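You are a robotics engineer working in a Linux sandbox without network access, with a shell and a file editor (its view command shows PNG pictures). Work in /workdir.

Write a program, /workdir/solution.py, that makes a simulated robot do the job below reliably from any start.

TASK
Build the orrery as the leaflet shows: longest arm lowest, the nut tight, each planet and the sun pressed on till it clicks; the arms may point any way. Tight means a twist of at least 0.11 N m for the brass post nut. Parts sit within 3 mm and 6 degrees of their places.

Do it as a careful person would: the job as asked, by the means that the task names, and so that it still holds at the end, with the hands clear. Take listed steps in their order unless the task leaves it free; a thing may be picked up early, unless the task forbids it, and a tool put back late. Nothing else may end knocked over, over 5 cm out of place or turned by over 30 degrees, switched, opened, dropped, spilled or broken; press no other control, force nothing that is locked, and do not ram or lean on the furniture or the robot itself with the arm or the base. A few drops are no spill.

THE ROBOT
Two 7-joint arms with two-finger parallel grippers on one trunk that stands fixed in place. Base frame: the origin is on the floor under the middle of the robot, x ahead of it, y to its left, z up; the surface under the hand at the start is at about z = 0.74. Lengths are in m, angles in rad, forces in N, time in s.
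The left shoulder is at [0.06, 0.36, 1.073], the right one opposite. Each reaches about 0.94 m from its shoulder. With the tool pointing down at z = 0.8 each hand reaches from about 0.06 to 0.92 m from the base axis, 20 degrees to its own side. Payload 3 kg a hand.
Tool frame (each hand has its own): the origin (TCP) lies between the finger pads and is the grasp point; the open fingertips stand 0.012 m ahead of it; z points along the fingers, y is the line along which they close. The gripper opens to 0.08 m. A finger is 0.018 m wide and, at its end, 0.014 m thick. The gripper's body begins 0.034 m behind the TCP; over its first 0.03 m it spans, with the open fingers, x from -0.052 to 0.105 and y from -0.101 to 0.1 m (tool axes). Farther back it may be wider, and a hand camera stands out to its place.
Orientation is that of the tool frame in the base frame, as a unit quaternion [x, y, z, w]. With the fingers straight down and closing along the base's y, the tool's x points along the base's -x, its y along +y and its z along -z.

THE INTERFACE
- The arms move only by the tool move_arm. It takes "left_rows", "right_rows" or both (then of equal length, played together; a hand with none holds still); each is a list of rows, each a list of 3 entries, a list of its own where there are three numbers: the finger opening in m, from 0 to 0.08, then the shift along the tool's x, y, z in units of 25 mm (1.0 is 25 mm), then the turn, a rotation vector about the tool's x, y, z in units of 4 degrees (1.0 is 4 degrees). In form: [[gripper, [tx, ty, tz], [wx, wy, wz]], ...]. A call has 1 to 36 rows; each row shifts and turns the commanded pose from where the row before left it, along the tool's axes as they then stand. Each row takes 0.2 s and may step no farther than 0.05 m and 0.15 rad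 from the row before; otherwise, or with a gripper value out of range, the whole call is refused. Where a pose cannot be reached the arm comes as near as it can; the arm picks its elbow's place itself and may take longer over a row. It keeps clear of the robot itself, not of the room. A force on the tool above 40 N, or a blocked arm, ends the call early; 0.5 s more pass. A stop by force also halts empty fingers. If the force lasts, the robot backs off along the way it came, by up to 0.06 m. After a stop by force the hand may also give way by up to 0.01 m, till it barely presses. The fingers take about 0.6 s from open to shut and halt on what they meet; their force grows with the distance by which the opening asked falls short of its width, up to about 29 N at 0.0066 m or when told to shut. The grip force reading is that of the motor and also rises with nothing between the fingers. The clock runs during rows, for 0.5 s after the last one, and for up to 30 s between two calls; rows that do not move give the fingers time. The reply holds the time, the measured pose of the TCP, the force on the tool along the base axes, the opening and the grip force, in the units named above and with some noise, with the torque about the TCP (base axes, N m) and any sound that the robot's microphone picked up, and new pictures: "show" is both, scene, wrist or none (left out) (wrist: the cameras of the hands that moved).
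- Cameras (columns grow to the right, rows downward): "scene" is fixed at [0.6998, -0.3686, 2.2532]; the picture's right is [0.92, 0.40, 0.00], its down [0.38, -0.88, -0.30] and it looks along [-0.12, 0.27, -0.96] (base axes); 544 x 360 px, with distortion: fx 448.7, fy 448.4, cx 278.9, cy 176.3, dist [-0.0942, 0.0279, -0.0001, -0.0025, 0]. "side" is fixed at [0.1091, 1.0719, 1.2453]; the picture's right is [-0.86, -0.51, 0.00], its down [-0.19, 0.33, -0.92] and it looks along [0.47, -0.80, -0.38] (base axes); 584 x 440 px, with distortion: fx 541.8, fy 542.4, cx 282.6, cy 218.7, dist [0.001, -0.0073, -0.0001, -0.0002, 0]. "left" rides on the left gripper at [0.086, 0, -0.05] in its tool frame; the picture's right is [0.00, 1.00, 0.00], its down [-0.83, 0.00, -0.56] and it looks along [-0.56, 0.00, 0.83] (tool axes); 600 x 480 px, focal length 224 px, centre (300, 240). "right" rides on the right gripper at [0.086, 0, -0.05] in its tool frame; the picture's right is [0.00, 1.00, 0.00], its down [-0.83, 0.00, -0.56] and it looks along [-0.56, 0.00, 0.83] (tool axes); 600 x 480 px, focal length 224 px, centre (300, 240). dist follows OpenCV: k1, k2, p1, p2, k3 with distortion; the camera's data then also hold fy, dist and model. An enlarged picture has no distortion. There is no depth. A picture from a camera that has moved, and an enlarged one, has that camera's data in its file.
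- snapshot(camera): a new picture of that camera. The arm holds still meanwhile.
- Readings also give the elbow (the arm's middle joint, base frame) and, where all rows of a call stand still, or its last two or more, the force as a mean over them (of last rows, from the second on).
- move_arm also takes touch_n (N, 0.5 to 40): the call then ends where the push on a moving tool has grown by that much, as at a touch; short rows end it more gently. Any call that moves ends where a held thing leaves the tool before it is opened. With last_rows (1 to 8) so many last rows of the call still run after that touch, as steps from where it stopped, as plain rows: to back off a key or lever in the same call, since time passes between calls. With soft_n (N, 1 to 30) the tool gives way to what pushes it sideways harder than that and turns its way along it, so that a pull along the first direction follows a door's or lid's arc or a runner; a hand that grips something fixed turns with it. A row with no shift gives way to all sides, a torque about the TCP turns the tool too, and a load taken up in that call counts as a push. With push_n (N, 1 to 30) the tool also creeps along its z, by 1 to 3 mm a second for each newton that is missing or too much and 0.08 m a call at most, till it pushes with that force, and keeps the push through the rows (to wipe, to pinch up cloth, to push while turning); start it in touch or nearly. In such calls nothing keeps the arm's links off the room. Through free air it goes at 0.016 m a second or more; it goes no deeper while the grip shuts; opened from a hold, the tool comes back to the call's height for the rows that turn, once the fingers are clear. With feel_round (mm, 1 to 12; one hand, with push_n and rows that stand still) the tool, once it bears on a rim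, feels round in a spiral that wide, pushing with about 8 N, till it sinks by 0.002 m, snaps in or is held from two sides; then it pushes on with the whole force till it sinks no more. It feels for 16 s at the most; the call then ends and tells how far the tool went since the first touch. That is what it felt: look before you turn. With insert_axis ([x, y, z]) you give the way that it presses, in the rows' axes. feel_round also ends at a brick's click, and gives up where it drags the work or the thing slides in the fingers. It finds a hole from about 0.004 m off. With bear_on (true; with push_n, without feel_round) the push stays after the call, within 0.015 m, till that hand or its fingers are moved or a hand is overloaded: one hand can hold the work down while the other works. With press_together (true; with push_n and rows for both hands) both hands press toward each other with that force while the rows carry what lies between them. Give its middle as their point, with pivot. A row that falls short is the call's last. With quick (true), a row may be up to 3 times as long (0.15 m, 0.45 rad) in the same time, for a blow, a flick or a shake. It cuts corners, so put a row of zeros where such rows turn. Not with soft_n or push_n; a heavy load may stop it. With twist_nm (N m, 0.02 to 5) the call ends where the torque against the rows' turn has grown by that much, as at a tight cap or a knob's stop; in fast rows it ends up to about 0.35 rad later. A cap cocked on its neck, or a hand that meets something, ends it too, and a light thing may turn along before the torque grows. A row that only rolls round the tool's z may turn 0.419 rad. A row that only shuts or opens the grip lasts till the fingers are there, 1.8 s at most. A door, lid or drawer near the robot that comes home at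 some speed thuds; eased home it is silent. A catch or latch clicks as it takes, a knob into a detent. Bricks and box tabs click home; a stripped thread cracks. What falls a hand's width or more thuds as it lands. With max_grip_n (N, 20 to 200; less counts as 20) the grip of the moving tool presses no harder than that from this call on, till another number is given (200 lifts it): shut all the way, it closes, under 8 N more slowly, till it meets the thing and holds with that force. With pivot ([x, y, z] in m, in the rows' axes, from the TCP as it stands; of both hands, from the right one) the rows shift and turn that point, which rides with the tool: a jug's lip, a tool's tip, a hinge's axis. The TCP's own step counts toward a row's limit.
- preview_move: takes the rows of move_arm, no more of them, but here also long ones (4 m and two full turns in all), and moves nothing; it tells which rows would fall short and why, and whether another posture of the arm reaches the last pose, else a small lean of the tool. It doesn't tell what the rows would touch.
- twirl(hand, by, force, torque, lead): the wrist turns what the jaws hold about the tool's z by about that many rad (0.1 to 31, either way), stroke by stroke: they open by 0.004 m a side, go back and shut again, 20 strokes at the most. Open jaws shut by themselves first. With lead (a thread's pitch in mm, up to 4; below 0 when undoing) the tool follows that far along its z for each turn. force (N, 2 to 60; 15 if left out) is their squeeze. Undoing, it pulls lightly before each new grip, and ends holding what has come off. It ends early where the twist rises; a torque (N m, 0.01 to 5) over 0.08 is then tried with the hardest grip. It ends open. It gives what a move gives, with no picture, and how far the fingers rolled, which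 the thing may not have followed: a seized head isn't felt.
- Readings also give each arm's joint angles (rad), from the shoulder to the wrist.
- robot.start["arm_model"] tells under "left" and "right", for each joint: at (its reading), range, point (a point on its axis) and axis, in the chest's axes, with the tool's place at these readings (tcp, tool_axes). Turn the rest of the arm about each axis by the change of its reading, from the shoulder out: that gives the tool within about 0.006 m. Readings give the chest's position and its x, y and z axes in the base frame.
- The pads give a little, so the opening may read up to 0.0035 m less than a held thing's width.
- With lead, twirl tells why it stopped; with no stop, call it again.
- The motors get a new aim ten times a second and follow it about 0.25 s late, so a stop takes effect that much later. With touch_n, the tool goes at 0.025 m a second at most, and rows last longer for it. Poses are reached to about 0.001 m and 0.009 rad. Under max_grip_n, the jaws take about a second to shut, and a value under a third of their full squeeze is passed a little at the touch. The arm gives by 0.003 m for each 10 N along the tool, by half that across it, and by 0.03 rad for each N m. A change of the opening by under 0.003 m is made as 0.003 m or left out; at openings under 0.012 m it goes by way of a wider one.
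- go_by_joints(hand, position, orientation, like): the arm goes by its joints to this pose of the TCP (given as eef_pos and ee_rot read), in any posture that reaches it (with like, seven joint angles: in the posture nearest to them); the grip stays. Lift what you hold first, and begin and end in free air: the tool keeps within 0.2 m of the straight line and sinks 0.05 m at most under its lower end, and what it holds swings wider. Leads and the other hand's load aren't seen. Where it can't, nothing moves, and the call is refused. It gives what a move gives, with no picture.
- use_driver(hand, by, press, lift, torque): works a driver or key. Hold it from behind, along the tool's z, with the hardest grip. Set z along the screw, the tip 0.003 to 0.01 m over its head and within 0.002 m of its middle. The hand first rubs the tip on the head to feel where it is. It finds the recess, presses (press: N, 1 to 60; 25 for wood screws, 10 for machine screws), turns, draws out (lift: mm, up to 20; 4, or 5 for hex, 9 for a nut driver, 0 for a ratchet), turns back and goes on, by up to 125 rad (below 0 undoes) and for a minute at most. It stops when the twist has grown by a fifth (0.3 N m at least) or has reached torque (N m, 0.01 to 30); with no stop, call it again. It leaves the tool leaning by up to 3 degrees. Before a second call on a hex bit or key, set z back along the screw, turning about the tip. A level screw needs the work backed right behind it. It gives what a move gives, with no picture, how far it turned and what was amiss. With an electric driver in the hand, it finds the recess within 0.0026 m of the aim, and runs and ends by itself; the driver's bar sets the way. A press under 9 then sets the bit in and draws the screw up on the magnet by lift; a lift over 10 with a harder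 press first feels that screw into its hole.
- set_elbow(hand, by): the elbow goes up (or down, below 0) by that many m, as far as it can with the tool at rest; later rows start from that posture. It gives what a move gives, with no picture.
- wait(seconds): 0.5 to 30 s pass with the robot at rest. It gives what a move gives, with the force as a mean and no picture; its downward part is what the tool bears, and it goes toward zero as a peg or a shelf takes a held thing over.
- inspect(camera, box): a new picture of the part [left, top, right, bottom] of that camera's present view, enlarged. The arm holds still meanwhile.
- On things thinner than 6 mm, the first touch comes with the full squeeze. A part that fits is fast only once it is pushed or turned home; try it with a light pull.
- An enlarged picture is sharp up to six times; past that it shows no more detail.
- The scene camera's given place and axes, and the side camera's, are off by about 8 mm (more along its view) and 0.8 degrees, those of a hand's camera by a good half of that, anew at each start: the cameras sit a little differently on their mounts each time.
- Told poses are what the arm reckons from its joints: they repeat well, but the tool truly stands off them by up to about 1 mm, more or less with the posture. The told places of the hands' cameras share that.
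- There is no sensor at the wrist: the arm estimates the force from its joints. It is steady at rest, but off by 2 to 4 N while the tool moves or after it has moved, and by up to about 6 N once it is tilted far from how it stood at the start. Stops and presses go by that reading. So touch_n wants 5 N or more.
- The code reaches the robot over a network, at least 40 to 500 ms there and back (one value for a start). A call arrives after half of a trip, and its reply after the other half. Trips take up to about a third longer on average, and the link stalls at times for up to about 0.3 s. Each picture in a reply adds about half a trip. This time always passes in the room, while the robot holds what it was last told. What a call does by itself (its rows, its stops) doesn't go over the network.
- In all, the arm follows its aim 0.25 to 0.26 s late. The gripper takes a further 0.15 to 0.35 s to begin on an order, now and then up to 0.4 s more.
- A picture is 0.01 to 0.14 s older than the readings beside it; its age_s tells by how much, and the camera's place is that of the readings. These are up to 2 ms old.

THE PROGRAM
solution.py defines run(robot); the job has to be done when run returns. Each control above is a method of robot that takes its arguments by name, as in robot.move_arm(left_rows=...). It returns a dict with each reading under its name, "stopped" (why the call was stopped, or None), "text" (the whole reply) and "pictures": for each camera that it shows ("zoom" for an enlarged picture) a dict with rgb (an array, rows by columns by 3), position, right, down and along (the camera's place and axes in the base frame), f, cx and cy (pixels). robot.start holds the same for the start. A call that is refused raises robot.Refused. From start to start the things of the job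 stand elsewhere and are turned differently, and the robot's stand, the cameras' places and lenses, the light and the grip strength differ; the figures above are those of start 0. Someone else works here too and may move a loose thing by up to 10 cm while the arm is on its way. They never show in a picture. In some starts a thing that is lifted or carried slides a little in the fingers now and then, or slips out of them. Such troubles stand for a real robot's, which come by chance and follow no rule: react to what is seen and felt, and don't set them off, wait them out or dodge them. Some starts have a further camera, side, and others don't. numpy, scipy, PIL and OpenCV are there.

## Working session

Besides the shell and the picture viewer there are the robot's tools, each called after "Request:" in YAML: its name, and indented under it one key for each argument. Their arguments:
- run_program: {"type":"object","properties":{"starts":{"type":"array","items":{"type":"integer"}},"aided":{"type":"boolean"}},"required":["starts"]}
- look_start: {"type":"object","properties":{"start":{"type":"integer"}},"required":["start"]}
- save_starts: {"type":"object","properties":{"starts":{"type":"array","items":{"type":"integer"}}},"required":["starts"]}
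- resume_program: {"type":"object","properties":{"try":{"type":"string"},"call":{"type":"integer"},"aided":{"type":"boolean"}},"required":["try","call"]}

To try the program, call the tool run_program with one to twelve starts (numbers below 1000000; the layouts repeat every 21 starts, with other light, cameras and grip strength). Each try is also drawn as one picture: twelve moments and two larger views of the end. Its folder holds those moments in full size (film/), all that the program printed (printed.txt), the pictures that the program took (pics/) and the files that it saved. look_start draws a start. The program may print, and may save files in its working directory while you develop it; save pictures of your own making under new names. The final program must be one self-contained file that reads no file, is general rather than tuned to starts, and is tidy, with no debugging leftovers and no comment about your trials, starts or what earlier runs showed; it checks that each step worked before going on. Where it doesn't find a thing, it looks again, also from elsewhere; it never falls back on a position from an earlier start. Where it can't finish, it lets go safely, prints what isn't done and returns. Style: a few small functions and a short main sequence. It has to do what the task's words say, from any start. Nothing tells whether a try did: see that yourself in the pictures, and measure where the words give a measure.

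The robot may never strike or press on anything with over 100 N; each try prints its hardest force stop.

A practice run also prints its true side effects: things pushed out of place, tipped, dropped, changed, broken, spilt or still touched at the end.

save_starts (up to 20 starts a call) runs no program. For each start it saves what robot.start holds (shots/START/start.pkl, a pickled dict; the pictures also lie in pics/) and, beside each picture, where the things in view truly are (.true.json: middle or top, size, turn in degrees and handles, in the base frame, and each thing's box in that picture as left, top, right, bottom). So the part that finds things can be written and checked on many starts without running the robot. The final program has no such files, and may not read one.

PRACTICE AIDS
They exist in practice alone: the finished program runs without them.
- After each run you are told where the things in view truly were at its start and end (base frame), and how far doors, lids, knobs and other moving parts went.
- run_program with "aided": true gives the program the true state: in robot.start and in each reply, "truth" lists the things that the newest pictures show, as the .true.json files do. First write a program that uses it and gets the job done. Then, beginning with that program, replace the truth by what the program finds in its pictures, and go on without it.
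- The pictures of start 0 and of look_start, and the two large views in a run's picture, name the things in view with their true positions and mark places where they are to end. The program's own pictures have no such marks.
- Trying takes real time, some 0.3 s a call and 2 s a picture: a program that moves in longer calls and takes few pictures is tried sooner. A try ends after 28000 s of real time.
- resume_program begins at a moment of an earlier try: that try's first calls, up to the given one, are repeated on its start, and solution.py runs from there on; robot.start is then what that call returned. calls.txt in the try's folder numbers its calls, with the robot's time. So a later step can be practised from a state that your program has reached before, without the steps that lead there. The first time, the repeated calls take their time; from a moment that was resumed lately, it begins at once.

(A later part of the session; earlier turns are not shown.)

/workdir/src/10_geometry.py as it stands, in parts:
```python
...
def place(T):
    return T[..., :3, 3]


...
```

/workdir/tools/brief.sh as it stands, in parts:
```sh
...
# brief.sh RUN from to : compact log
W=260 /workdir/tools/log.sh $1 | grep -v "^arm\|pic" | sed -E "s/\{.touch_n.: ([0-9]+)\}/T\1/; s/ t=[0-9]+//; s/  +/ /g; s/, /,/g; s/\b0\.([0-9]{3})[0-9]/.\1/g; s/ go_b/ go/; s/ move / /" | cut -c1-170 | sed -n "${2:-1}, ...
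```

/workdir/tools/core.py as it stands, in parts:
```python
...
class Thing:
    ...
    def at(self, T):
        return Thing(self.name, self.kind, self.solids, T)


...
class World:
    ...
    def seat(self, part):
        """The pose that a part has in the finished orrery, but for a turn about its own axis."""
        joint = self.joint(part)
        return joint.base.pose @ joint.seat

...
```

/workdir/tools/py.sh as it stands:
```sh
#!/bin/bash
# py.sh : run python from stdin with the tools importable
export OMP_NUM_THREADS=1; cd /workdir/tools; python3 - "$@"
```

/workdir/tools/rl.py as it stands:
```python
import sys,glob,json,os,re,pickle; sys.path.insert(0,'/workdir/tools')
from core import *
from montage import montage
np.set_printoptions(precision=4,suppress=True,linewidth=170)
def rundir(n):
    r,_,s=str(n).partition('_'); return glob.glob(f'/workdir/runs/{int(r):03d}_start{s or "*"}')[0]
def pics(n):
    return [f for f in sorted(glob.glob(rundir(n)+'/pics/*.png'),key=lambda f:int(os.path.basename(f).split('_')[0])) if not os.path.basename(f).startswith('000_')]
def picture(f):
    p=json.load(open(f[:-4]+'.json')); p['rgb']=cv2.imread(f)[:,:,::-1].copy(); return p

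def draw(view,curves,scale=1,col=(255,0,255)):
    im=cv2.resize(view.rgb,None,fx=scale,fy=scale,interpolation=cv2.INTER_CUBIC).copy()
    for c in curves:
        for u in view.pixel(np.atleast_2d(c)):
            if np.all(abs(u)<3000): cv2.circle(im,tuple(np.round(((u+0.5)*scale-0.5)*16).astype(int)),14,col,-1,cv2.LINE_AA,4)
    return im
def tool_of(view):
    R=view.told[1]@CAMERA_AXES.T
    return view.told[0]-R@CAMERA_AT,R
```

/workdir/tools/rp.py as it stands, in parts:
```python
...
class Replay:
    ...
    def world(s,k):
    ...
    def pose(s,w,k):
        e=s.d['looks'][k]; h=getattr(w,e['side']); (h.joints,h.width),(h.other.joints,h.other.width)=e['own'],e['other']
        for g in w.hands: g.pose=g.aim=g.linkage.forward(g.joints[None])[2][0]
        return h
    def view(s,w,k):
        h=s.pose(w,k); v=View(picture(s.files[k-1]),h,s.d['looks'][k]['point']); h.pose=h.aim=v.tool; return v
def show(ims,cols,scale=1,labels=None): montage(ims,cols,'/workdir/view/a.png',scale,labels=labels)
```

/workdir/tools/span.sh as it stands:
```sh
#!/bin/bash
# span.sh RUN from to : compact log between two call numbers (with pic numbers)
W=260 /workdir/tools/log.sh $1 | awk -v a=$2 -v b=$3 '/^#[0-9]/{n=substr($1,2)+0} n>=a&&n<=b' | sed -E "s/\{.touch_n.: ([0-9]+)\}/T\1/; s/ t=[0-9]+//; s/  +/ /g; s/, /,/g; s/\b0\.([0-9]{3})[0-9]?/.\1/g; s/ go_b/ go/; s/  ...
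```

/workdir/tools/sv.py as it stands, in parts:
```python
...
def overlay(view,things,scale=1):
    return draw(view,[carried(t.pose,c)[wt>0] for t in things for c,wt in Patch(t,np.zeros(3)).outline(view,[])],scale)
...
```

View /workdir/runs/066_start145/film.png

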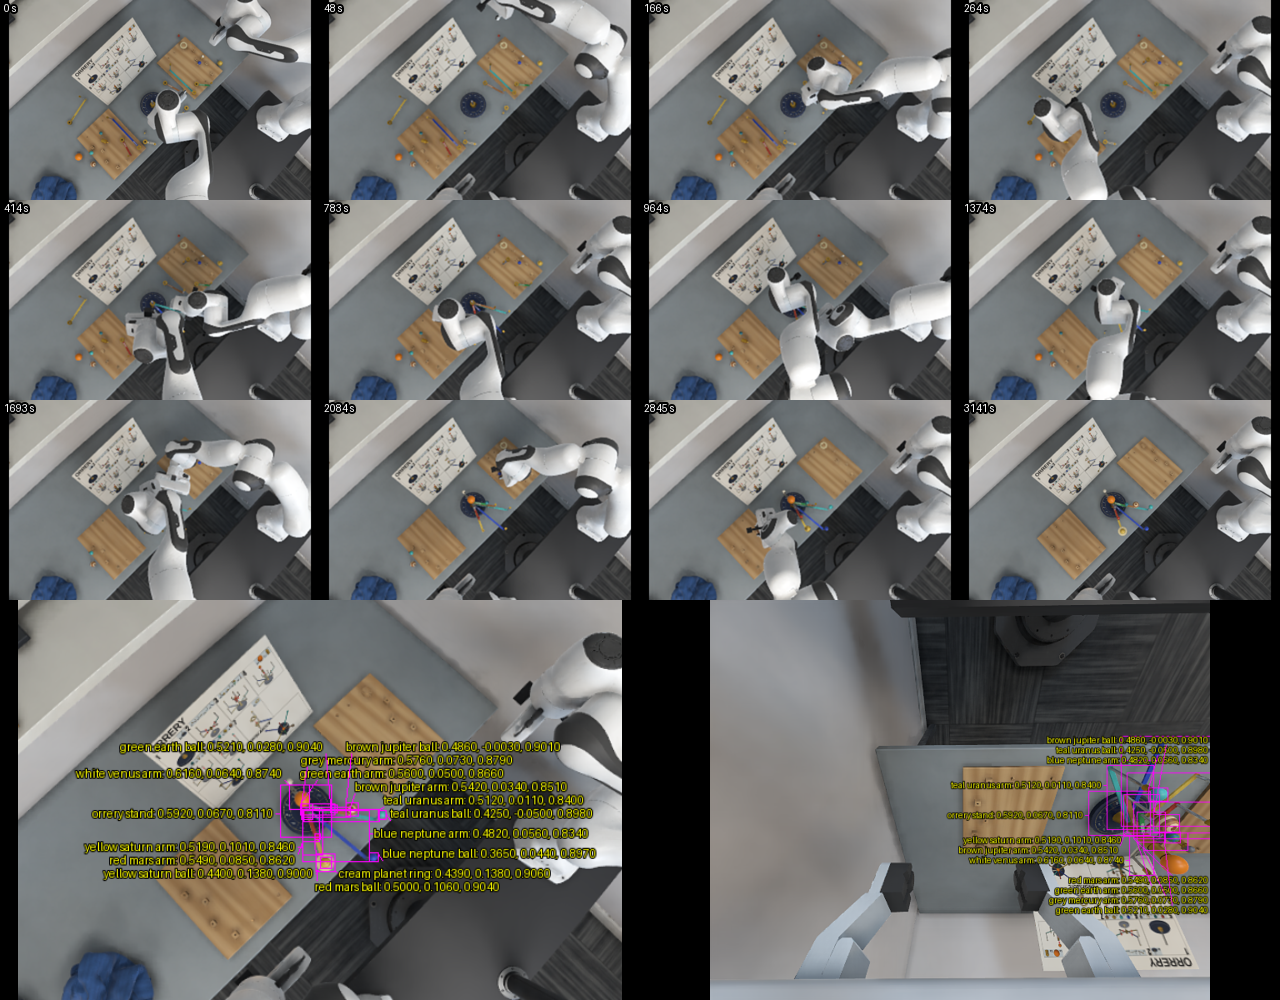

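```bash
cd /workdir && cat tools/log.sh; cat tools/presses.py; cd tools; python3 presses.py 66 | grep -i "jupiter\|mercury" | cut -c1-220
```

```text
#!/bin/bash
# log.sh RUN[_start] [from] [to]
r=${1%%_*}; s=${1#*_}; [ "$s" = "$1" ] && s='*'
grep -hv '^ *$' /workdir/runs/$(printf %03d $r)_start$s/printed.txt | grep -v '^   q' | sed -E "s/'position'.*'orientation': [^}]*//; s/move_arm //; s/_rows': /:/; s/inspect \{'camera': '(l|r)[^}]*\}/\1/" | cut -c1-${W:-220} | sed -n "${2:-1},${3:-\$}p"
"""presses.py RUN [regex]: force profile of each press: lean, last miss, then (sunk mm: Fz)"""
import sys,re,glob
for d in sorted(glob.glob(f'/workdir/runs/{int(sys.argv[1]):03d}_start*')):
    step=None; rows=[]; miss=''; n=0
    for l in open(d+'/printed.txt'):
        if l.startswith('STEP'): step=l[5:].split(' at ')[0]
        if not step or 'arm' in step or step in('nut','ring'): continue
        m=re.match(r"#(\d+) t=\d+ ([LR]) move +\[([^]]*)\] y(\S+) p(\S+) F \[([^]]*)\]",l)
        if l.startswith('miss'): miss=re.sub(r' +',' ',l[5:].strip()); rows=[]; n+=1
        elif m and miss:
            rows.append((m[2],[float(x) for x in m[3].split(',')],[int(x) for x in m[6].split(',')],m[5]))
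        if ('snap' in l or 'not click' in l) and rows:
            rows=[r for r in rows if r[0]==rows[0][0] and r[1][2]<rows[0][1][2]+0.002]
            print(d.split('start')[1],step,n,miss,'p'+rows[0][3],' '.join(f"{1000*(rows[0][1][2]-r[1][2]):.0f}:{r[2][2]-rows[0][2][2]}" for r in rows[1:]),'SNAP' if 'snap' in l else 'NO'); rows=[]; miss=''; n=0
126 mercury 2 [ 0.31 -0.01 2.78] 0.6 w0.75 p33 1:2 3:4 3:4 5:7 5:8 5:12 6:14 6:18 6:21 7:24 8:26 NO
126 mercury 4 [-0.1 0.39 2.65] 0.1 w0.72 p43 1:0 2:2 3:4 4:8 5:8 6:8 6:10 7:15 7:18 11:12 SNAP
126 jupiter 7 [-0.03 0.04 1.73] 0.4 w0.86 p32 1:0 2:3 3:6 3:9 5:7 6:9 7:12 7:14 8:16 8:18 9:22 10:21 11:23 12:27 SNAP
126 jupiter 7 [-0.08 0.31 1.86] 0.4 w0.86 p33 1:2 2:5 2:7 3:9 4:9 5:12 5:13 7:15 9:14 SNAP
127 mercury 5 [-0.04 0.39 2.4 ] 0.5 w0.78 p41 1:3 2:3 2:5 2:7 3:9 4:11 5:11 8:8 SNAP
127 jupiter 10 [ 0.06 -0.44 2.37] 0.3 w0.87 [0.2 0.9 1.9] p14 1:1 2:2 3:4 3:7 4:9 5:11 5:12 6:13 7:13 10:13 SNAP
128 mercury 5 [ 0.16 -0.05 2.44] 0.0 w0.70 p41 1:2 2:3 3:5 4:7 5:8 6:8 7:8 8:10 SNAP
128 jupiter 9 [-0.01 0.04 2.39] 0.4 w0.79 [ 1.1 -0.4 1.3] p43 1:1 2:4 2:7 3:8 5:10 6:11 7:13 7:14 7:17 11:13 SNAP
132 mercury 3 [ 0.18 -0.19 1.9 ] 0.4 w0.65 p40 0:0 2:2 3:4 4:6 5:8 5:9 5:12 5:15 9:12 SNAP
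132 jupiter 7 [ 0.33 -0.28 2.89] 0.3 w0.76 p36 1:1 2:3 3:4 4:6 5:8 6:9 7:11 8:11 10:11 SNAP
133 mercury 4 [-0.23 0.09 2.98] 0.1 w0.62 p40 0:1 2:2 2:6 3:6 4:6 4:8 5:10 5:14 9:8 SNAP
133 jupiter 4 [-0.08 -0.35 2.3 ] 0.3 w0.82 p27 1:2 2:3 3:5 3:6 4:8 4:9 5:9 6:12 6:13 7:15 7:17 10:15 11:15 SNAP
137 mercury 2 [-0.02 0.24 2.86] 0.1 w0.72 p41 2:1 2:3 3:5 4:4 6:6 8:6 9:6 SNAP
137 jupiter 5 [-0.01 -0.4 2.36] 0.2 w0.88 p33 1:3 2:4 2:7 3:9 4:10 5:13 6:14 7:15 7:18 8:19 8:21 10:22 12:23 SNAP
139 mercury 6 [0.08 0.04 1.73] 0.3 w0.72 p42 1:1 2:4 3:4 4:5 5:6 6:5 8:6 9:7 SNAP
139 jupiter 8 [ 0.2 -0.04 1.85] 0.7 w0.74 p54 1:2 2:5 3:7 4:9 4:12 5:11 6:14 6:16 7:18 8:20 9:22 9:24 10:28 NO
139 jupiter 6 [-0.05 0.1 2.09] 0.6 w0.81 p33 1:2 1:4 2:6 2:9 3:11 3:14 5:13 6:15 6:18 7:19 7:19 8:22 8:24 9:26 9:28 12:28 12:29 13:33 NO
139 jupiter 8 [-0.09 0.17 2.14] 0.3 w0.85 p33 1:1 2:3 2:6 3:9 4:9 5:11 5:14 6:15 7:18 7:20 8:21 8:24 9:24 10:27 11:28 11:30 12:32 NO
139 jupiter 8 [-0.19 0.16 1.87] 0.2 w0.81 p41 0:1 2:3 2:6 3:8 3:11 4:13 5:14 6:16 6:18 7:19 10:16 SNAP
143 mercury 3 [0.1 0.24 2.13] 0.1 w0.67 p40 1:2 2:3 2:5 3:8 5:8 5:8 6:11 6:14 6:17 10:15 SNAP
143 jupiter 5 [-0.18 -0.04 2.61] 0.5 w0.78 p33 1:2 2:4 2:7 2:10 3:10 4:12 5:14 6:16 7:15 9:14 SNAP
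144 mercury 5 [-0.24 0.03 2.2 ] 0.3 w0.69 p41 1:0 3:2 3:5 5:5 5:7 7:6 8:5 SNAP
144 jupiter 5 [0.08 0.21 2.42] 0.2 w0.85 p26 1:1 2:2 2:6 3:7 4:8 5:11 5:13 8:12 SNAP
145 mercury 6 [-0.04 -0.43 2.43] 0.7 w0.71 [-0.4 1.1 0.3] p95 2:2 3:3 3:6 5:5 6:6 7:6 9:6 SNAP
145 jupiter 5 [-0.25 0.08 2.65] 0.5 w0.69 p44 1:2 2:4 2:6 3:8 3:10 5:9 6:10 6:12 7:15 8:17 8:20 9:22 9:24 10:26 NO
145 jupiter 5 [-0.02 -0.08 2.43] 0.5 w0.76 p46 0:3 1:6 2:10 2:12 3:12 3:14 3:16 4:19 5:22 6:22 8:22 14:9 15:11 15:16 15:18 15:21 15:25 15:28 NO
145 jupiter 7 [ 0.11 -0.13 2.2 ] 0.5 w0.81 p33 0:2 2:4 2:7 3:9 3:10 5:10 5:12 6:15 7:15 8:17 9:18 10:18 11:18 SNAP
146 mercury 5 [-0.03 -0.09 2.03] 0.6 w0.61 p41 1:1 3:2 3:4 4:5 5:6 5:7 6:9 6:11 9:8 SNAP
146 jupiter 10 [ 0.22 -0.36 2.06] 0.3 w0.86 p37 1:2 2:3 3:4 3:6 4:9 5:10 6:11 9:8 SNAP
```

```bash
cd /workdir && grep -n "^#1293 " runs/066_start145/printed.txt | cut -c1-700; grep "^#129[245] " runs/066_start145/printed.txt | cut -c1-200; echo; awk '/^#[0-9]/{n=substr($1,2)+0} n>=1300&&n<=1356' runs/066_start126/printed.txt | cut -c1-125 | sed -E 's/ t=[0-9]+//; s/, /,/g; s/  +/ /g'
```

```text
1521:#1293 t=2629 L move {'touch_n': 9} [0.5883, 0.5405, 0.7637] y-146 p-11 F [0, 0, 0] w 0.0478  ['stopped in row 4 (left hand): the force on the tool passed its limit at 40 N (the readings are from after the stop); the commanded pose is now the measured one']
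#1292 t=2626 L go_b  [0.5884, 0.5403, 0.823] y-146 p-11 F [-1, -2, 0] w 0.0478  
#1294 t=2631 L move  [0.5884, 0.5406, 0.7636] y-146 p-11 F [0, 0, 0] w 0.0305  
#1295 t=2634 L move {'touch_n': 12} [0.5885, 0.5403, 0.8232] y-146 p-11 F [-1, -1, 0] w 0.0305  

#1300 L go_b [0.5313,0.4919,0.8077] y37 p-1 F [0,2,-1] w 0.0306 
#1301 L go_b [0.5318,0.4922,0.808] y-17 p24 F [0,3,-1] w 0.0306 
#1302 L go_b [0.5325,0.4923,0.8097] y-62 p36 F [-1,3,0] w 0.0306 
#1303 L go_b [0.4125,0.084,1.1001] y-122 p35 F [0,1,0] w 0.0306 
#1304 L go_b [0.3432,0.0837,0.94] y-122 p35 F [0,-1,1] w 0.0306 
#1305 pic331 left 
#1306 pic332 right 
held 5.1 [-0.8 -1.1 0.2]
base 0.95
miss* [-0.8 2.97 24.31] 5.1 w0.84 [1.1 0.9 0.7]
#1307 L move [0.3397,0.081,0.9264] y-122 p32 F [0,0,0] w 0.0306 cpu5 
#1308 L move [0.3425,0.083,0.918] y-122 p32 F [-1,1,1] w 0.0306 
#1309 pic333 left 
#1310 pic334 right 
miss [-0.68 0.6 2.05] 0.1 w0.84 
#1311 L move [0.3396,0.0813,0.9268] y-122 p32 F [1,1,0] w 0.0306 
#1312 L move [0.3418,0.0832,0.918] y-122 p32 F [0,1,2] w 0.0306 
#1313 pic335 left 
#1314 pic336 right 
miss [-0.18 -0.31 2.18] 0.6 w0.86 
#1315 R move [0.3532,0.0631,0.8521] y-59 p-100 F [2,0,-1] w 0.0148 
#1316 R move [0.343,0.0794,0.8559] y-59 p-100 F [0,0,-1] w 0.0148 
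#1317 R move [0.3444,0.0796,0.8555] y-60 p-100 F [3,2,0] w 0.0047 
#1318 pic337 left 
#1319 pic338 right 
miss [-0.15 -0.26 2.44] 0.9 w0.85 
#1320 L move [0.3393,0.0811,0.9268] y-122 p32 F [0,0,1] w 0.0306 
#1321 L move [0.3409,0.0828,0.9179] y-122 p32 F [-1,1,1] w 0.0306 
#1322 pic339 left 
#1323 pic340 right 
miss [ 0.59 -0.31 2.36] 0.3 w0.83 
#1324 L move [0.3396,0.0817,0.9264] y-121 p32 F [0,2,1] w 0.0306 
#1325 L move [0.3413,0.0823,0.9175] y-121 p32 F [-1,1,2] w 0.0306 
#1326 pic341 left 
#1327 pic342 right 
miss [0.41 0.29 2.08] 0.3 w0.84 
#1328 L move [0.3396,0.0815,0.9271] y-122 p31 F [0,1,2] w 0.0306 
#1329 L move [0.3416,0.083,0.9172] y-122 p32 F [-1,0,1] w 0.0306 
#1330 pic343 left 
#1331 pic344 right 
miss [-0.03 0.04 1.73] 0.4 w0.86 
#1332 L move [0.3413,0.0829,0.9162] y-122 p32 F [-1,0,2] w 0.0306 
#1333 L move [0.3415,0.0831,0.9151] y-122 p32 F [-1,1,2] w 0.0306 
#1334 L move [0.3417,0.083,0.9139] y-122 p32 F [-2,0,5] w 0.0306 
#1335 L move [0.3416,0.0828,0.9135] y-121 p32 F [-4,1,8] w 0.0306 
#1336 L move [0.3411,0.0829,0.9131] y-122 p32 F [-5,-1,11] w 0.0306 
#1337 L move [0.3412,0.083,0.911] y-122 p32 F [-3,-1,9] w 0.0306 
#1338 L move [0.3416,0.0823,0.9106] y-121 p32 F [-2,-1,11] w 0.0306 
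#1339 L move [0.3414,0.0823,0.9093] y-121 p32 F [-3,0,14] w 0.0306 
#1340 L move [0.3416,0.0826,0.9088] y-122 p32 F [-3,-1,16] w 0.0306 
#1341 L move [0.3417,0.0823,0.9084] y-122 p32 F [-3,0,18] w 0.0306 
#1342 L move [0.3416,0.0821,0.9079] y-121 p32 F [-3,0,20] w 0.0306 
#1343 L move [0.3415,0.0821,0.9073] y-122 p32 F [-5,-2,24] w 0.0306 
#1344 L move [0.3418,0.0821,0.9058] y-122 p32 F [-4,-1,23] w 0.0306 
#1345 L move [0.3416,0.0818,0.9053] y-122 p32 F [-6,0,25] w 0.0306 
#1346 L move [0.3413,0.0817,0.9045] y-122 p32 F [-8,-1,29] w 0.0306 
#1347 L move [0.34,0.0841,0.9293] y-121 p32 F [6,2,-26] w 0.0306 ['heard: snap']
#1348 R move [0.3411,0.0818,0.8621] y-59 p-100 F [1,1,-2] w 0.0173 ['heard: pop']
#1349 R move [0.3663,0.0413,0.8479] y-60 p-100 F [1,0,0] w 0.0173 
Trying again: the jupiter did not click.
#1350 L go_b [0.5376,0.2548,1.0407] y-125 p34 F [-1,0,0] w 0.0306 cpu2 
#1351 L go_b [0.5318,0.5924,1.1297] y-121 p32 F [0,0,0] w 0.0306 
#1352 L go_b [0.5322,0.5922,0.8099] y-121 p31 F [1,0,1] w 0.0306 
#1353 R go_b [0.4007,-0.0191,1.0085] y-60 p-100 F [3,0,-1] w 0.0173 
#1354 R go_b [0.3514,0.0087,0.9554] y-22 p-47 F [1,2,1] w 0.0173 
#1355 R go_b [0.3996,0.1377,1.0652] y0 p10 F [2,1,0] w 0.0173 
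#1356 pic345 right 
dial [0.4514 0.1342] [-170,-153,133,-156,151,-157,-7,151]
```

```bash
cd /workdir && awk '/^#[0-9]/{n=substr($1,2)+0} n>=1440&&n<=1779' runs/066_start139/printed.txt | grep -v "go_b" | sed -E 's/ t=[0-9]+//; s/, /,/g; s/  +/ /g; s/^#[0-9]+ (pic[0-9]+) (.).*/\1\2/; s/ move / /; s/\b0\./\./g; s/ y-?[0-9]+ p-?[0-9]+//' | cut -c1-90 | tr '\n' ';' | sed 's/ ;/;/g' | cut -c1-9000
```

```text
pic334l;seated -.0004 [-. -.2 -.4] .5 w0.71;STEP jupiter at call 1440;pic335l;pic336l;close jupiter True .76 [.784 .536 .756] 55;#1453 L [.7692,.5438,.9088] F [1,-1,0] w .0479 cpu6;#1457 L {'touch_n': 9} [.7838,.5359,.7618] F [0,0,1] w .0479;#1458 L [.7837,.5359,.7618] F [0,0,1] w .0307;#1459 L {'touch_n': 12} [.7841,.536,.822] F [0,0,-1] w .0307;#1461 R [.3396,-.3798,1.1199] F [0,0,0] w .0145;pic337r;pic338l;pic339r;held 2.1 [-2.4 -.6 1. ];base .85;miss* [-1.36 -.23 24.55] 1.9 w0.75 [ 1. -.9 1.5];#1473 L [.52,.0589,.9295] F [0,1,0] w .0307 cpu4;#1474 L [.5213,.0604,.9212] F [-1,2,0] w .0307;pic340l;pic341r;miss [.75 .58 2.49] .6 w0.79;#1477 L [.5201,.059,.9297] F [0,1,-2] w .0307;#1478 L [.5216,.0612,.9207] F [0,1,-1] w .0307;pic342l;pic343r;miss [-.24 -.8 1.79] .4 w0.78;#1481 L [.5199,.0585,.9299] F [0,2,-1] w .0307;#1482 L [.521,.0608,.9207] F [0,0,0] w .0307;pic344l;pic345r;miss [ .54 -.61 2.03] .1 w0.80;#1485 L [.5202,.0586,.9306] F [-1,1,0] w .0307;#1486 L [.522,.0599,.921] F [0,2,-1] w .0307;pic346l;pic347r;miss [-.11 .66 2.38] .4 w0.78;#1489 L [.5196,.0588,.9296] F [0,2,-1] w .0307;#1490 L [.5217,.0597,.9209] F [-1,2,0] w .0307;pic348l;pic349r;held .4 [-.1 -. . ];base .84;miss* [.06 .49 2.29] .1 w0.78 [ .4 -1.1 1.8];#1493 R [.524,.0399,.8528] F [1,0,3] w .0145 cpu4;#1494 R [.5187,.0595,.8563] F [1,-1,3] w .0145;#1495 R [.519,.0598,.8561] F [2,1,3] w .0048;pic350l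;pic351r;miss [-.38 .11 2.57] .4 w0.69;#1498 L [.5197,.0579,.9296] F [0,0,-1] w .0307;#1499 L [.5212,.06,.9199] F [-1,0,0] w .0307;pic352l;pic353r;miss [ .2 -.04 1.85] .7 w0.74;#1502 L [.5215,.06,.9191] F [1,0,0] w .0307;#1503 L [.5215,.06,.9179] F [0,0,2] w .0307;#1504 L [.5217,.0597,.9167] F [0,0,5] w .0307;#1505 L [.5218,.0594,.9165] F [-1,1,7] w .0307;#1506 L [.5215,.0596,.9154] F [-2,1,9] w .0307;#1507 L [.522,.0593,.915] F [-3,2,12] w .0307;#1508 L [.5219,.0595,.9141] F [-3,1,11] w .0307;#1509 L [.5223,.0593,.9135] F [-3,2,14] w .0307;#1510 L [.5225,.0591,.9131] F [-3,2,16] w .0307;#1511 L [.5225,.0594,.9121] F [-2,1,18] w .0307;#1512 L [.5225,.059,.9113] F [-2,-2,20] w .0307;#1513 L [.5224,.0589,.9105] F [-3,-1,22] w .0307;#1514 L [.5226,.0583,.91] F [-2,0,24] w .0307;#1515 L [.5228,.0578,.909] F [-4,-1,28] w .0307;#1516 L [.5214,.0606,.9428] F [0,1,-2] w .0307;#1517 R [.5185,.059,.8564] F [0,-1,4] w .0158;#1518 R [.5306,.0161,.8492] F [0,-1,3] w .0158;Trying again: the jupiter did not click.;pic354r;dial [.6234 .1278] [-175,-151,150,-145,150,-158,-3,151];#1533 L {'touch_n': 9} [.6082,-.1519,.7724] F [0,-1,1] w .0304;#1534 L [.6082,-.1518,.7725] F [0,-1,1] w .0416;#1535 L [.6074,-.1518,.8175] F [2,0,-1] w .0416;LAID;pic355r;pic356r;close jupiter True .60 [ .603 -.143 .766] 109;#1549 R [.625,-.1493,.9177] F [-2,0,0] w .0479 cpu20;#1553 R {'touch_n': 9} [.6037,-.1426,.7681] F [-1,-1,0] w .0479;#1554 R [.6035,-.1432,.7681] F [-1,-1,0] w .0304;#1555 R {'touch_n': 12} [.6028,-.1432,.8282] F [-2,0,-3] w .0304;#1558 R {'touch_n': 9} [.6077,-.1522,.7674] F [0,-1,4] w .0304;#1559 R [.6079,-.1522,.7667] F [-1,-1,2] w .0416;#1560 R [.6147,-.1634,.8102] F [0,0,0] w .0416;LAID;pic357r;pic358r;close jupiter True .66 [ .607 -.15 .766] 61;#1568 R [.5927,-.1498,.9181] F [-2,-1,0]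 w .0485 cpu6;#1572 R {'touch_n': 9} [.6066,-.1497,.7682] F [-2,-1,-2] w .0485;#1573 R [.6065,-.1498,.7681] F [-2,-1,-2] w .0304;#1574 R {'touch_n': 12} [.6062,-.1504,.8281] F [-2,0,-2] w .0304;#1576 L [.3401,.3802,1.1199] F [0,0,0] w .0155;pic359l;pic360r;pic361l;held 4.2 [-.2 -. -.2];base .91;miss* [ .8 1.9 22.3] 4.2 w0.82 [-1. .8 1.5];#1589 R [.5197,.0569,.929] F [-1,0,1] w .0304 cpu5;#1590 R [.5185,.059,.9199] F [1,0,0] w .0304;pic362r;pic363l;miss [.2 .43 1.91] .1 w0.80;#1593 R [.5194,.0568,.9287] F [1,0,-1] w .0304;#1594 R [.5186,.059,.9196] F [2,-1,0] w .0304;pic364r;pic365l;miss [.09 .66 1.77] .2 w0.77;#1597 R [.5197,.0575,.9289] F [2,0,0] w .0304;#1598 R [.519,.0591,.9204] F [0,-2,2] w .0304;pic366r;pic367l;miss [-.32 .29 2.38] .1 w0.81;#1601 L [.5197,.0372,.8613] F [-3,4,2] w .0155;#1602 L [.519,.0577,.8652] F [-3,5,3] w .0155;#1603 L [.519,.0578,.8655] F [-3,4,4] w .005;pic368r;pic369l;miss [-.28 .49 2.51] .8 w0.78;#1606 R [.5194,.0587,.9295] F [1,0,-2] w .0304;#1607 R [.5191,.0599,.9204] F [0,0,0] w .0304;pic370r;pic371l;miss [-.05 .1 2.09] .6 w0.81;#1610 R [.5187,.0599,.9184] F [0,0,0] w .0304;#1611 R [.5187,.06,.9176] F [0,0,2] w .0304;#1612 R [.5188,.0599,.9169] F [0,0,4] w .0304;#1613 R [.5187,.0599,.9165] F [-1,0,6] w .0304;#1614 R [.519,.06,.916] F [-2,-1,9] w .0304;#1615 R [.519,.0599,.9157] F [-3,-2,11] w .0304;#1616 R [.519,.0599,.9155] F [-3,-2,14] w .0304;#1617 R [.5195,.06,.9134] F [-2,-3,13] w .0304;#1618 R [.5193,.0595,.9128] F [0,-2,15] w .0304;#1619 R [.5196,.0596,.9121] F [-4,-4,18] w .0304;#1620 R [.5194,.0593,.9115] F [-2,-4,19] w .0304;#1621 R [.5194,.0588,.911] F [-2,-1,19] w .0304;#1622 R [.5191,.059,.9104] F [-3,-3,22] w .0304;#1623 R [.519,.0586,.9099] F [-4,-3,24] w .0304;#1624 R [.5189,.0585,.9094] F [-5,-3,26] w .0304;#1625 R [.5189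,.0583,.909] F [-6,-3,28] w .0304;#1626 R [.5191,.0579,.9064] F [-4,-4,28] w .0309;#1627 R [.519,.0579,.906] F [-3,-4,29] w .0304;#1628 R [.5186,.058,.9055] F [-5,-5,33] w .0304;#1629 R [.5167,.0554,.9271] F [10,6,-26] w .0307;#1630 L [.5191,.054,.8757] F [-3,6,3] w .0166;#1631 L [.5201,.0134,.856] F [-3,5,2] w .0166;Trying again: the jupiter did not click.;pic372l;dial [.604 .1057] [-180,-157,142,-147,148,-160,-8,154];#1641 L [.6728,.1565,1.0654] F [1,0,0] w .0166;pic373l;pic374r;pic375l;held 1.2 [ 4.1 1.1 -7.6];base .87;miss* [-4.3 -.64 14.2 ] 1.5 w0.81 [-1.7 .8 1.7];#1651 R [.4975,.036,.9374] F [-1,-1,0] w .0304 cpu4;#1652 R [.4964,.0371,.9288] F [1,-2,1] w .0304;pic376r;pic377l;miss [ .47 -.65 2.42] .3 w0.87;#1655 R [.4975,.0363,.937] F [1,-2,-1] w .0304;#1656 R [.4968,.0372,.9286] F [1,0,1] w .0304;pic378r;pic379l;miss [ .42 -.69 2.1 ] .5 w0.85;#1659 R [.4975,.0357,.9367] F [0,-2,1] w .0304;#1660 R [.4965,.0365,.9287] F [-1,-1,0] w .0304;pic380r;pic381l;miss [ .53 -.25 2.33] .2 w0.85;#1663 R [.4977,.0355,.9372] F [-1,-1,0] w .0304;#1664 R [.4965,.0364,.9286] F [0,0,0] w .0304;pic382r;pic383l;miss [ .51 -.16 2.11] .3 w0.86;#1667 L [.4959,.0174,.8576] F [-2,4,2] w .0166;#1668 L [.5009,.0363,.858] F [-2,4,3] w .0166;#1669 L [.5008,.0365,.8584] F [-2,4,4] w .0048;pic384r;pic385l;miss [.03 .84 2.44] .4 w0.82;#1672 R [.4979,.0358,.937] F [-2,-1,1] w .0304;#1673 R [.4971,.038,.9285] F [0,-1,-1] w .0304;pic386r;pic387l;miss [-.21 -.82 2.18] .3 w0.85;#1676 R [.498,.0358,.9371] F [-1,-1,-2] w .0304;#1677 R [.497,.037,.9281] F [0,-2,1] w .0304;pic388r;pic389l;miss [-.09 .17 2.14] .3 w0.85;#1680 R [.4969,.0373,.9266] F [0,-2,2] w .0304;#1681 R [.4968,.0371,.9254] F [0,-1,3] w .0304;#1682 R [.497,.0374,.9247] F [0,-2,5] w .0304;#1683 R [.4969,.0374,.9243] F [-2,-2,8] w .0304;#1684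 R [.4968,.0373,.924] F [-2,-3,11] w .0304;#1685 R [.4973,.0374,.9229] F [-1,-3,11] w .0304;#1686 R [.4971,.0374,.9216] F [-1,-3,13] w .0304;#1687 R [.4982,.0374,.9211] F [-2,-4,16] w .0304;#1688 R [.4982,.0371,.9204] F [-3,-3,17] w .0304;#1689 R [.498,.0372,.9199] F [-2,-3,20] w .0304;#1690 R [.4981,.0372,.9196] F [-1,-3,22] w .0304;#1691 R [.4987,.0367,.9184] F [-1,-3,23] w .0304;#1692 R [.499,.0369,.9181] F [-2,-4,26] w .0304;#1693 R [.4986,.0368,.9174] F [-2,-4,26] w .0304;#1694 R [.4986,.0366,.9169] F [-5,-6,29] w .0304;#1695 R [.4982,.0365,.9159] F [-4,-6,30] w .0304;#1696 R [.4981,.0362,.9155] F [-6,-7,32] w .0307;#1697 R [.4976,.0353,.9142] F [-4,-5,34] w .0307;#1698 R [.4955,.0348,.9411] F [0,0,1] w .0307;#1699 L [.5009,.0369,.8575] F [-4,4,2] w .0158;#1700 L [.4888,-.0066,.8568] F [-4,5,3] w .0158;Trying again: the jupiter did not click.;pic390l;dial [.6043 .1059] [-180,-158,141,-146,148,-160,-7,156];#1710 L [.6587,.0912,1.0657] F [1,0,1] w .0158;pic391l;pic392r;pic393l;held 8.7 [1.6 .5 .8];base .87;miss* [-5.68 .79 22.95] 9.3 w0.81 [-.2 1.4 2.4];#1720 R [.499,.0358,.937] F [0,-1,2] w .0307 cpu4;#1721 R [.4977,.0368,.9276] F [0,-2,1] w .0307;pic394r;pic395l;miss [ .77 -.82 1.98] .8 w0.73;#1724 R [.4994,.036,.9371] F [0,-1,-2] w .0307;#1725 R [.4984,.0372,.9282] F [-2,-2,1] w .0307;pic396r;pic397l;miss [ .1 -.42 2.55] .3 w0.81;#1728 R [.4983,.0357,.9369] F [0,-1,0] w .0307;#1729 R [.498,.0371,.928] F [-2,-2,1] w .0307;pic398r;pic399l;miss [ .1 -.11 2.27] .2 w0.80;#1732 L [.4965,.0163,.8568] F [-2,4,3] w .0158;#1733 L [.5016,.0348,.8568] F [-3,4,2] w .0158;#1734 L [.5016,.0348,.8569] F [-3,4,2] w .0048;pic400r;pic401l;miss [ .6 -.8 2.15] .6 w0.78;#1737 R [.4995,.0342,.937] F [0,-1,0] w .0307;#1738 R [.499,.0354,.9281] F [0,0,1] w .0307;pic402r;pic403l;miss [-.15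 .53 2. ] .3 w0.78;#1741 R [.4993,.0343,.9367] F [0,-1,1] w .0307;#1742 R [.499,.0366,.9282] F [2,-2,0] w .0307;pic404r;pic405l;miss [ .11 -.54 1.96] .3 w0.80;#1745 R [.4996,.0341,.937] F [2,1,1] w .0307;#1746 R [.4992,.0354,.9279] F [1,1,1] w .0307;pic406r;pic407l;miss [-.19 .16 1.87] .2 w0.81;#1749 R [.4991,.0354,.9264] F [0,0,1] w .0307;#1750 R [.4991,.0355,.926] F [0,0,2] w .0307;#1751 R [.4994,.
```

```bash
cd /workdir; head -5 runs/066_start126/calls.txt | cut -c1-300; C=100 tools/span.sh 66_126 995 1031; echo; C=100 tools/span.sh 66_145 1185 1222; grep "^#12[01][0-9] .*R move" runs/066_start145/printed.txt | cut -c1-120; cat tools/rp.py
```

```text
1 1.9 s go_by_joints
2 3.2 s go_by_joints
3 3.3 s inspect
4 3.5 s inspect
5 5.2 s go_by_joints
pic253r;miss [-0.07 0.65 1.41] 0.4 w0.74;#996 L [.412,.149,.936] y24 p43;#997 L [.412,.151,.927] y23 p43;pic254l;pic255r;miss [-0.1 0.39 2.65] 0.1 w0.72;#1000 L [.412,.151,.925] y23 p43;#1001 L [.413,.151,.923] y24 p43;#1002 L [.413,.151,.922] y24 p43;#1003 L [.412,.151,.921] y24 p43;#1004 L [.412,.151,.921] y24 p43;#1005 L [.412,.151,.919] y24 p43;#1006 L [.412,.151,.919] y24 p43;#1007 L [.412,.151,.918] y24 p43;#1008 L [.412,.151,.918] y23 p43;#1009 L [.412,.151,.918] y24 p43;#1010 L [.411,.151,.914] y23 p43 ['heard: snap'];#1011 L [.413,.152,.916] y23 p43;#1012 L [.413,.152,.916] y23 p43;#1013 L [.390,.127,.947] y23 p43;#1014 R go [.456,-.096,1.0716] y98 p46;#1015 R go [.406,-.245,1.1045] y47 p8;#1016 R go [.339,-.380,1.1198] y-0 p0;#1017 L go [.400,.123,1.0659] y15 p10;pic256l;dial [.455 .137] [-167,-151,134,-153,153,-155,-4,150];#1019 L go [.408,.169,1.0344] y-15 p-3 cpu3;#1020 L go [.412,.203,1.0145] y-45 p-0;#1021 L go [.423,.228,1.0062] y-81 p26;#1022 L go [.444,.254,1.0103] y-105 p50;pic257l;#1024 L go [0.5,.156,1.0256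] y180 p40;pic258l;seated .005 [-1.6 -2.2 5.1] 1.4 w0.21;!the mercury has clicked but is not seen in its place.;#1026 L go [.504,.108,1.0656] y150 p10;pic259l;dial [.455 .137] [-167,-151,134,-153,152,-154,-5,150];#1028 L go [.500,.156,1.0264] y-180 p40 cpu3;pic260l;#1030 L go [.440,.234,1.0022] y-105 p26;pic261l;seated -.000 [ 0.2 0.1 -0.3] 1.5 w0.78;STEP neptune at call 1031;

#1185 R go [.433,.124,.937] y174 p32;pic277r;pic278l;held 1.0 [-1.2 0.1 -0.4];base 0.98;miss* [ 0.63 1.11 21.8 ] 0.9 w0.83 [-0.3 1.4 0.7];#1188 R [.435,.122,.926] y174 p31 cpu4;#1189 R [.433,.123,.918] y174 p31;pic279r;pic280l;miss [-0.13 4.03 2.47] 0.5 w0.85;#1192 R [.433,.119,.925] y174 p31;#1193 R [.432,.120,.917] y174 p31;pic281r;pic282l;miss [0.01 2.74 2.1 ] 0.1 w0.83;#1196 R [.432,.117,.926] y174 p30;#1197 R [.431,.118,.917] y174 p30;pic283r;pic284l;miss [0.18 2.48 2.17] 0.4 w0.82;#1200 R [.431,.114,.926] y174 p31;#1201 R [.430,.115,.917] y174 p31;pic285r;pic286l;miss [-0.18 -0.09 2.33] 0.3 w0.85;#1204 L [.432,.144,.853] y105 p-101;#1205 L [.437,.125,.857] y105 p-101;#1206 L [.437,.125,.857] y105 p-101;#1207 R [.430,.115,.937] y174 p31;#1208 L [.437,.125,.857] y105 p-101;#1209 L [.424,.167,.848] y105 p-101;!the fingers did not get the saturn arm.;#1210 R go [.634,-.300,1.0802] y84 p31;#1211 R go [.634,-.302,0.85] y84 p31;#1212 L go [.424,.167,.998] y105 p-101;#1213 L go [.441,.125,.998] y72 p-85;#1214 L go [.480,.111,.993] y-65 p27;#1215 L go [.554,.103,1.0076] y-116 p34;#1216 L go [.646,.080,1.065] y-165 p10;pic287l;dial [.592 .067] [-174,-144,166,-142,165,-144,-1,162];#1218 L [.646,.080,1.0654] y-165 p10 cpu4;#1219 L go [.570,.104,1.0] y-116 p30;#1220 L go [.503,.116,.967] y-62 p18;#1221 L go [.457,.127,.956] y50 p-67;#1222 L go [.430,.151,.948] y90 p-90;
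#1200 t=2463 R move  [0.4312, 0.114, 0.9268] y174 p31 F [0, 2, 1] w 0.0305  
#1201 t=2465 R move  [0.4302, 0.1155, 0.9177] y174 p31 F [1, 0, 1] w 0.0305  
#1207 t=2473 R move  [0.4305, 0.1154, 0.9375] y174 p31 F [1, -1, -1] w 0.0305  
"""replay: R=Replay('39_1'); w=R.world(pic); v=R.view(w,pic)"""
from sv import *
class Replay:
    def __init__(s,run):
        s.run=run; s.d=pickle.load(open(rundir(run)+'/log.pkl','rb')); s.files=[f for f in pics(run) if f.endswith('zoom.png')]; s.truth=s.d['truth']; s.files=s.files[-max(s.d['looks']):]
    def world(s,k):
        w=World(Stub(s.d['start'])); e=s.d['looks'][k]; d=e['state']
        for n,(T,f) in d['parts'].items(): w.parts[n].pose=None if T is None else np.array(T); w.parts[n].fitted=f
        for p,T in zip(w.props,d['props']): p.pose=T
        w.corner=np.array(d['corner']); w.room=make_room(*w.corner[:2]); w.unseen=[]; w.truth=s.truth
        for h in w.hands: h.mount,h.cast=np.array(d['mount'][h.side]),np.array(d['cast'][h.side])
        for side,name,grasp in e['held']:
            h=getattr(w,side); h.held,h.grasp=w.parts[name],grasp
        s.pose(w,k); return w
    def pose(s,w,k):
        e=s.d['looks'][k]; h=getattr(w,e['side']); (h.joints,h.width),(h.other.joints,h.other.width)=e['own'],e['other']
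        for g in w.hands: g.pose=g.aim=g.linkage.forward(g.joints[None])[2][0]
        return h
    def view(s,w,k):
        h=s.pose(w,k); v=View(picture(s.files[k-1]),h,s.d['looks'][k]['point']); h.pose=h.aim=v.tool; return v
def show(ims,cols,scale=1,labels=None): montage(ims,cols,'/workdir/view/a.png',scale,labels=labels)
```

```bash
cd /workdir/tools && (python3 presses.py 66; python3 presses.py 65) | python3 -c "
import sys,re,collections,numpy as np
d=collections.defaultdict(list)
for l in sys.stdin:
    w=l.split(); f=[int(x.split(':')[1]) for x in w if re.match(r'-?\d+:-?\d+$',x)]
    if f: d[w[1]].append((max(f),w[-1]))
for k,v in d.items(): print(k,sorted(a for a,b in v if b=='SNAP'),'NO',[a for a,b in v if b!='SNAP'])
"
```

```text
sun [15, 15, 15, 15, 16, 16, 16, 17, 17, 17, 17, 17, 18, 18, 18, 18, 18, 19, 19, 19, 19, 19, 21] NO []
mars [5, 5, 5, 5, 6, 6, 6, 7, 7, 8, 8, 8, 8, 9, 9, 9, 10, 10, 10, 11, 12, 12, 13] NO []
earth [4, 5, 5, 6, 6, 6, 7, 7, 7, 8, 8, 8, 8, 8, 9, 11, 11, 11, 11, 12, 12, 13, 13] NO []
venus [5, 6, 7, 7, 7, 7, 7, 7, 7, 7, 8, 8, 8, 9, 9, 9, 10, 10, 11, 11, 12, 12, 12] NO [18]
mercury [5, 5, 5, 5, 6, 6, 6, 7, 7, 9, 9, 10, 10, 11, 11, 11, 12, 12, 14, 15, 17, 18] NO [26]
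neptune [4, 6, 6, 7, 8, 8, 8, 8, 8, 8, 8, 9, 9, 9, 10, 10, 10, 10, 11, 11, 14] NO []
uranus [4, 5, 7, 7, 8, 8, 8, 8, 8, 8, 9, 9, 10, 10, 10, 10, 10, 10, 12, 12, 12] NO []
saturn [10, 11, 11, 12, 12, 13, 13, 13, 13, 13, 14, 14, 14, 14, 15, 16, 16, 17, 17, 18, 19] NO []
jupiter [10, 11, 11, 11, 13, 13, 13, 14, 15, 15, 15, 16, 16, 17, 17, 17, 18, 19, 19, 23, 24, 27] NO [28, 33, 32, 26, 28, 32]
```

```bash
cd /workdir && cat tools/sv.py | head -60; tools/py.sh <<E
from rp import *
R=Replay('66_126'); w=R.world(257)
ims=[]
p=w.parts['mercury']; print(p.pose[:3,3], place(w.seat(p)))
for k in (257,258,260,261):
    w=R.world(k); v=R.view(w,k); p=w.parts['mercury']
    ims.append(overlay(v,[p.at(w.seat(p)),w.parts['mercury arm']]))
show(ims,2,0.9)
E
```

```text
from rl import *
class Stub:
    def __init__(s,start): s.start=start
def load(n,run=38,name='survey.pkl'):
    d=pickle.load(open(rundir(f'{run}_{n}')+'/'+name,'rb')); w=World(Stub(d['start'])); V=[]
    for h in w.hands: h.mount,h.cast=d['mount'][h.side],d['cast'][h.side]
    for e in d['views']:
        h=w.left if e['side']=='left' else w.right
        (h.joints,h.width),(h.other.joints,h.other.width)=e['own'],e['other']; V.append(View(e['picture'],h,e['point'])); V[-1].tag=e['tag']; V[-1].point=e['point']
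    w.corner=d['corner']; w.room=make_room(*w.corner[:2]); w.truth=d['truth']; w.V=V; w.d=d
    w.S=[v for v in V[2:] if v.tag=='stock' and abs(v.point[2]-TABLE_Z)<1e-6]
    return w
def ortho(w,views=None,z=0.745,res=0.002):
    X,Y=np.meshgrid(w.corner[0]+np.arange(.66,-.06,-res),w.corner[1]+np.arange(1.5,-0.04,-res),indexing='ij'); P=np.dstack([X,Y,X*0+z])
    out=np.zeros(X.shape+(3,),np.uint8); best=np.full(X.shape,9.)
    for v in views or w.S:
        u=v.pixel(P); d=np.where(v.inside(u),norm(P-v.eye,axis=-1),9); m=d<best; out[m]=sample(v.rgb,u)[m]; best=np.minimum(best,d)
    out[int(.66/res),::5]=out[::5,int(1.5/res)]=(255,0,255)
    return out
def overlay(view,things,scale=1):
    return draw(view,[carried(t.pose,c)[wt>0] for t in things for c,wt in Patch(t,np.zeros(3)).outline(view,[])],scale)
def crop(view,thing,px=260,about=None,span=None,things=()):
    p=carried(thing.pose,thing.bounds.centre if about is None else about); u=view.pixel(p); half=max(24,(span/2 if span else 1.2*norm(thing.bounds.half))*view.f/((p-view.eye)@view.axes[:,2])); k=px/2/half
    M=np.array([[k,0,px/2-k*u[0]],[0,k,px/2-k*u[1]]]); im=cv2.warpAffine(view.rgb,M,(px,px),flags=cv2.INTER_CUBIC)
    for t in (thing,*things):
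      for c,wt in Patch(t,np.zeros(3)).outline(view,[]):
        for q in view.pixel(carried(t.pose,c))[wt>0]: cv2.circle(im,tuple(np.round((q*k+M[:,2])*16).astype(int)),10,(255,0,255),-1,cv2.LINE_AA,4)
    return im
def error(w,part):
    """Distance between the truth's middle and that of the found pose, and the tilts."""
    key=part.name.split()[0]+(' arm' if part.kind=='arm' else ' ball' if part.kind=='planet' else '')
    t=[t for n,t in w.truth.items() if n.endswith(key)]
    if not t: return None
    return 1000*norm(carried(part.pose,part.bounds.centre)-t[0]['centre']), angle(axis(part.pose),UP)-t[0]['tilt']
[0.4213 0.159  0.9109] [0.4185 0.1572 0.9112]
```

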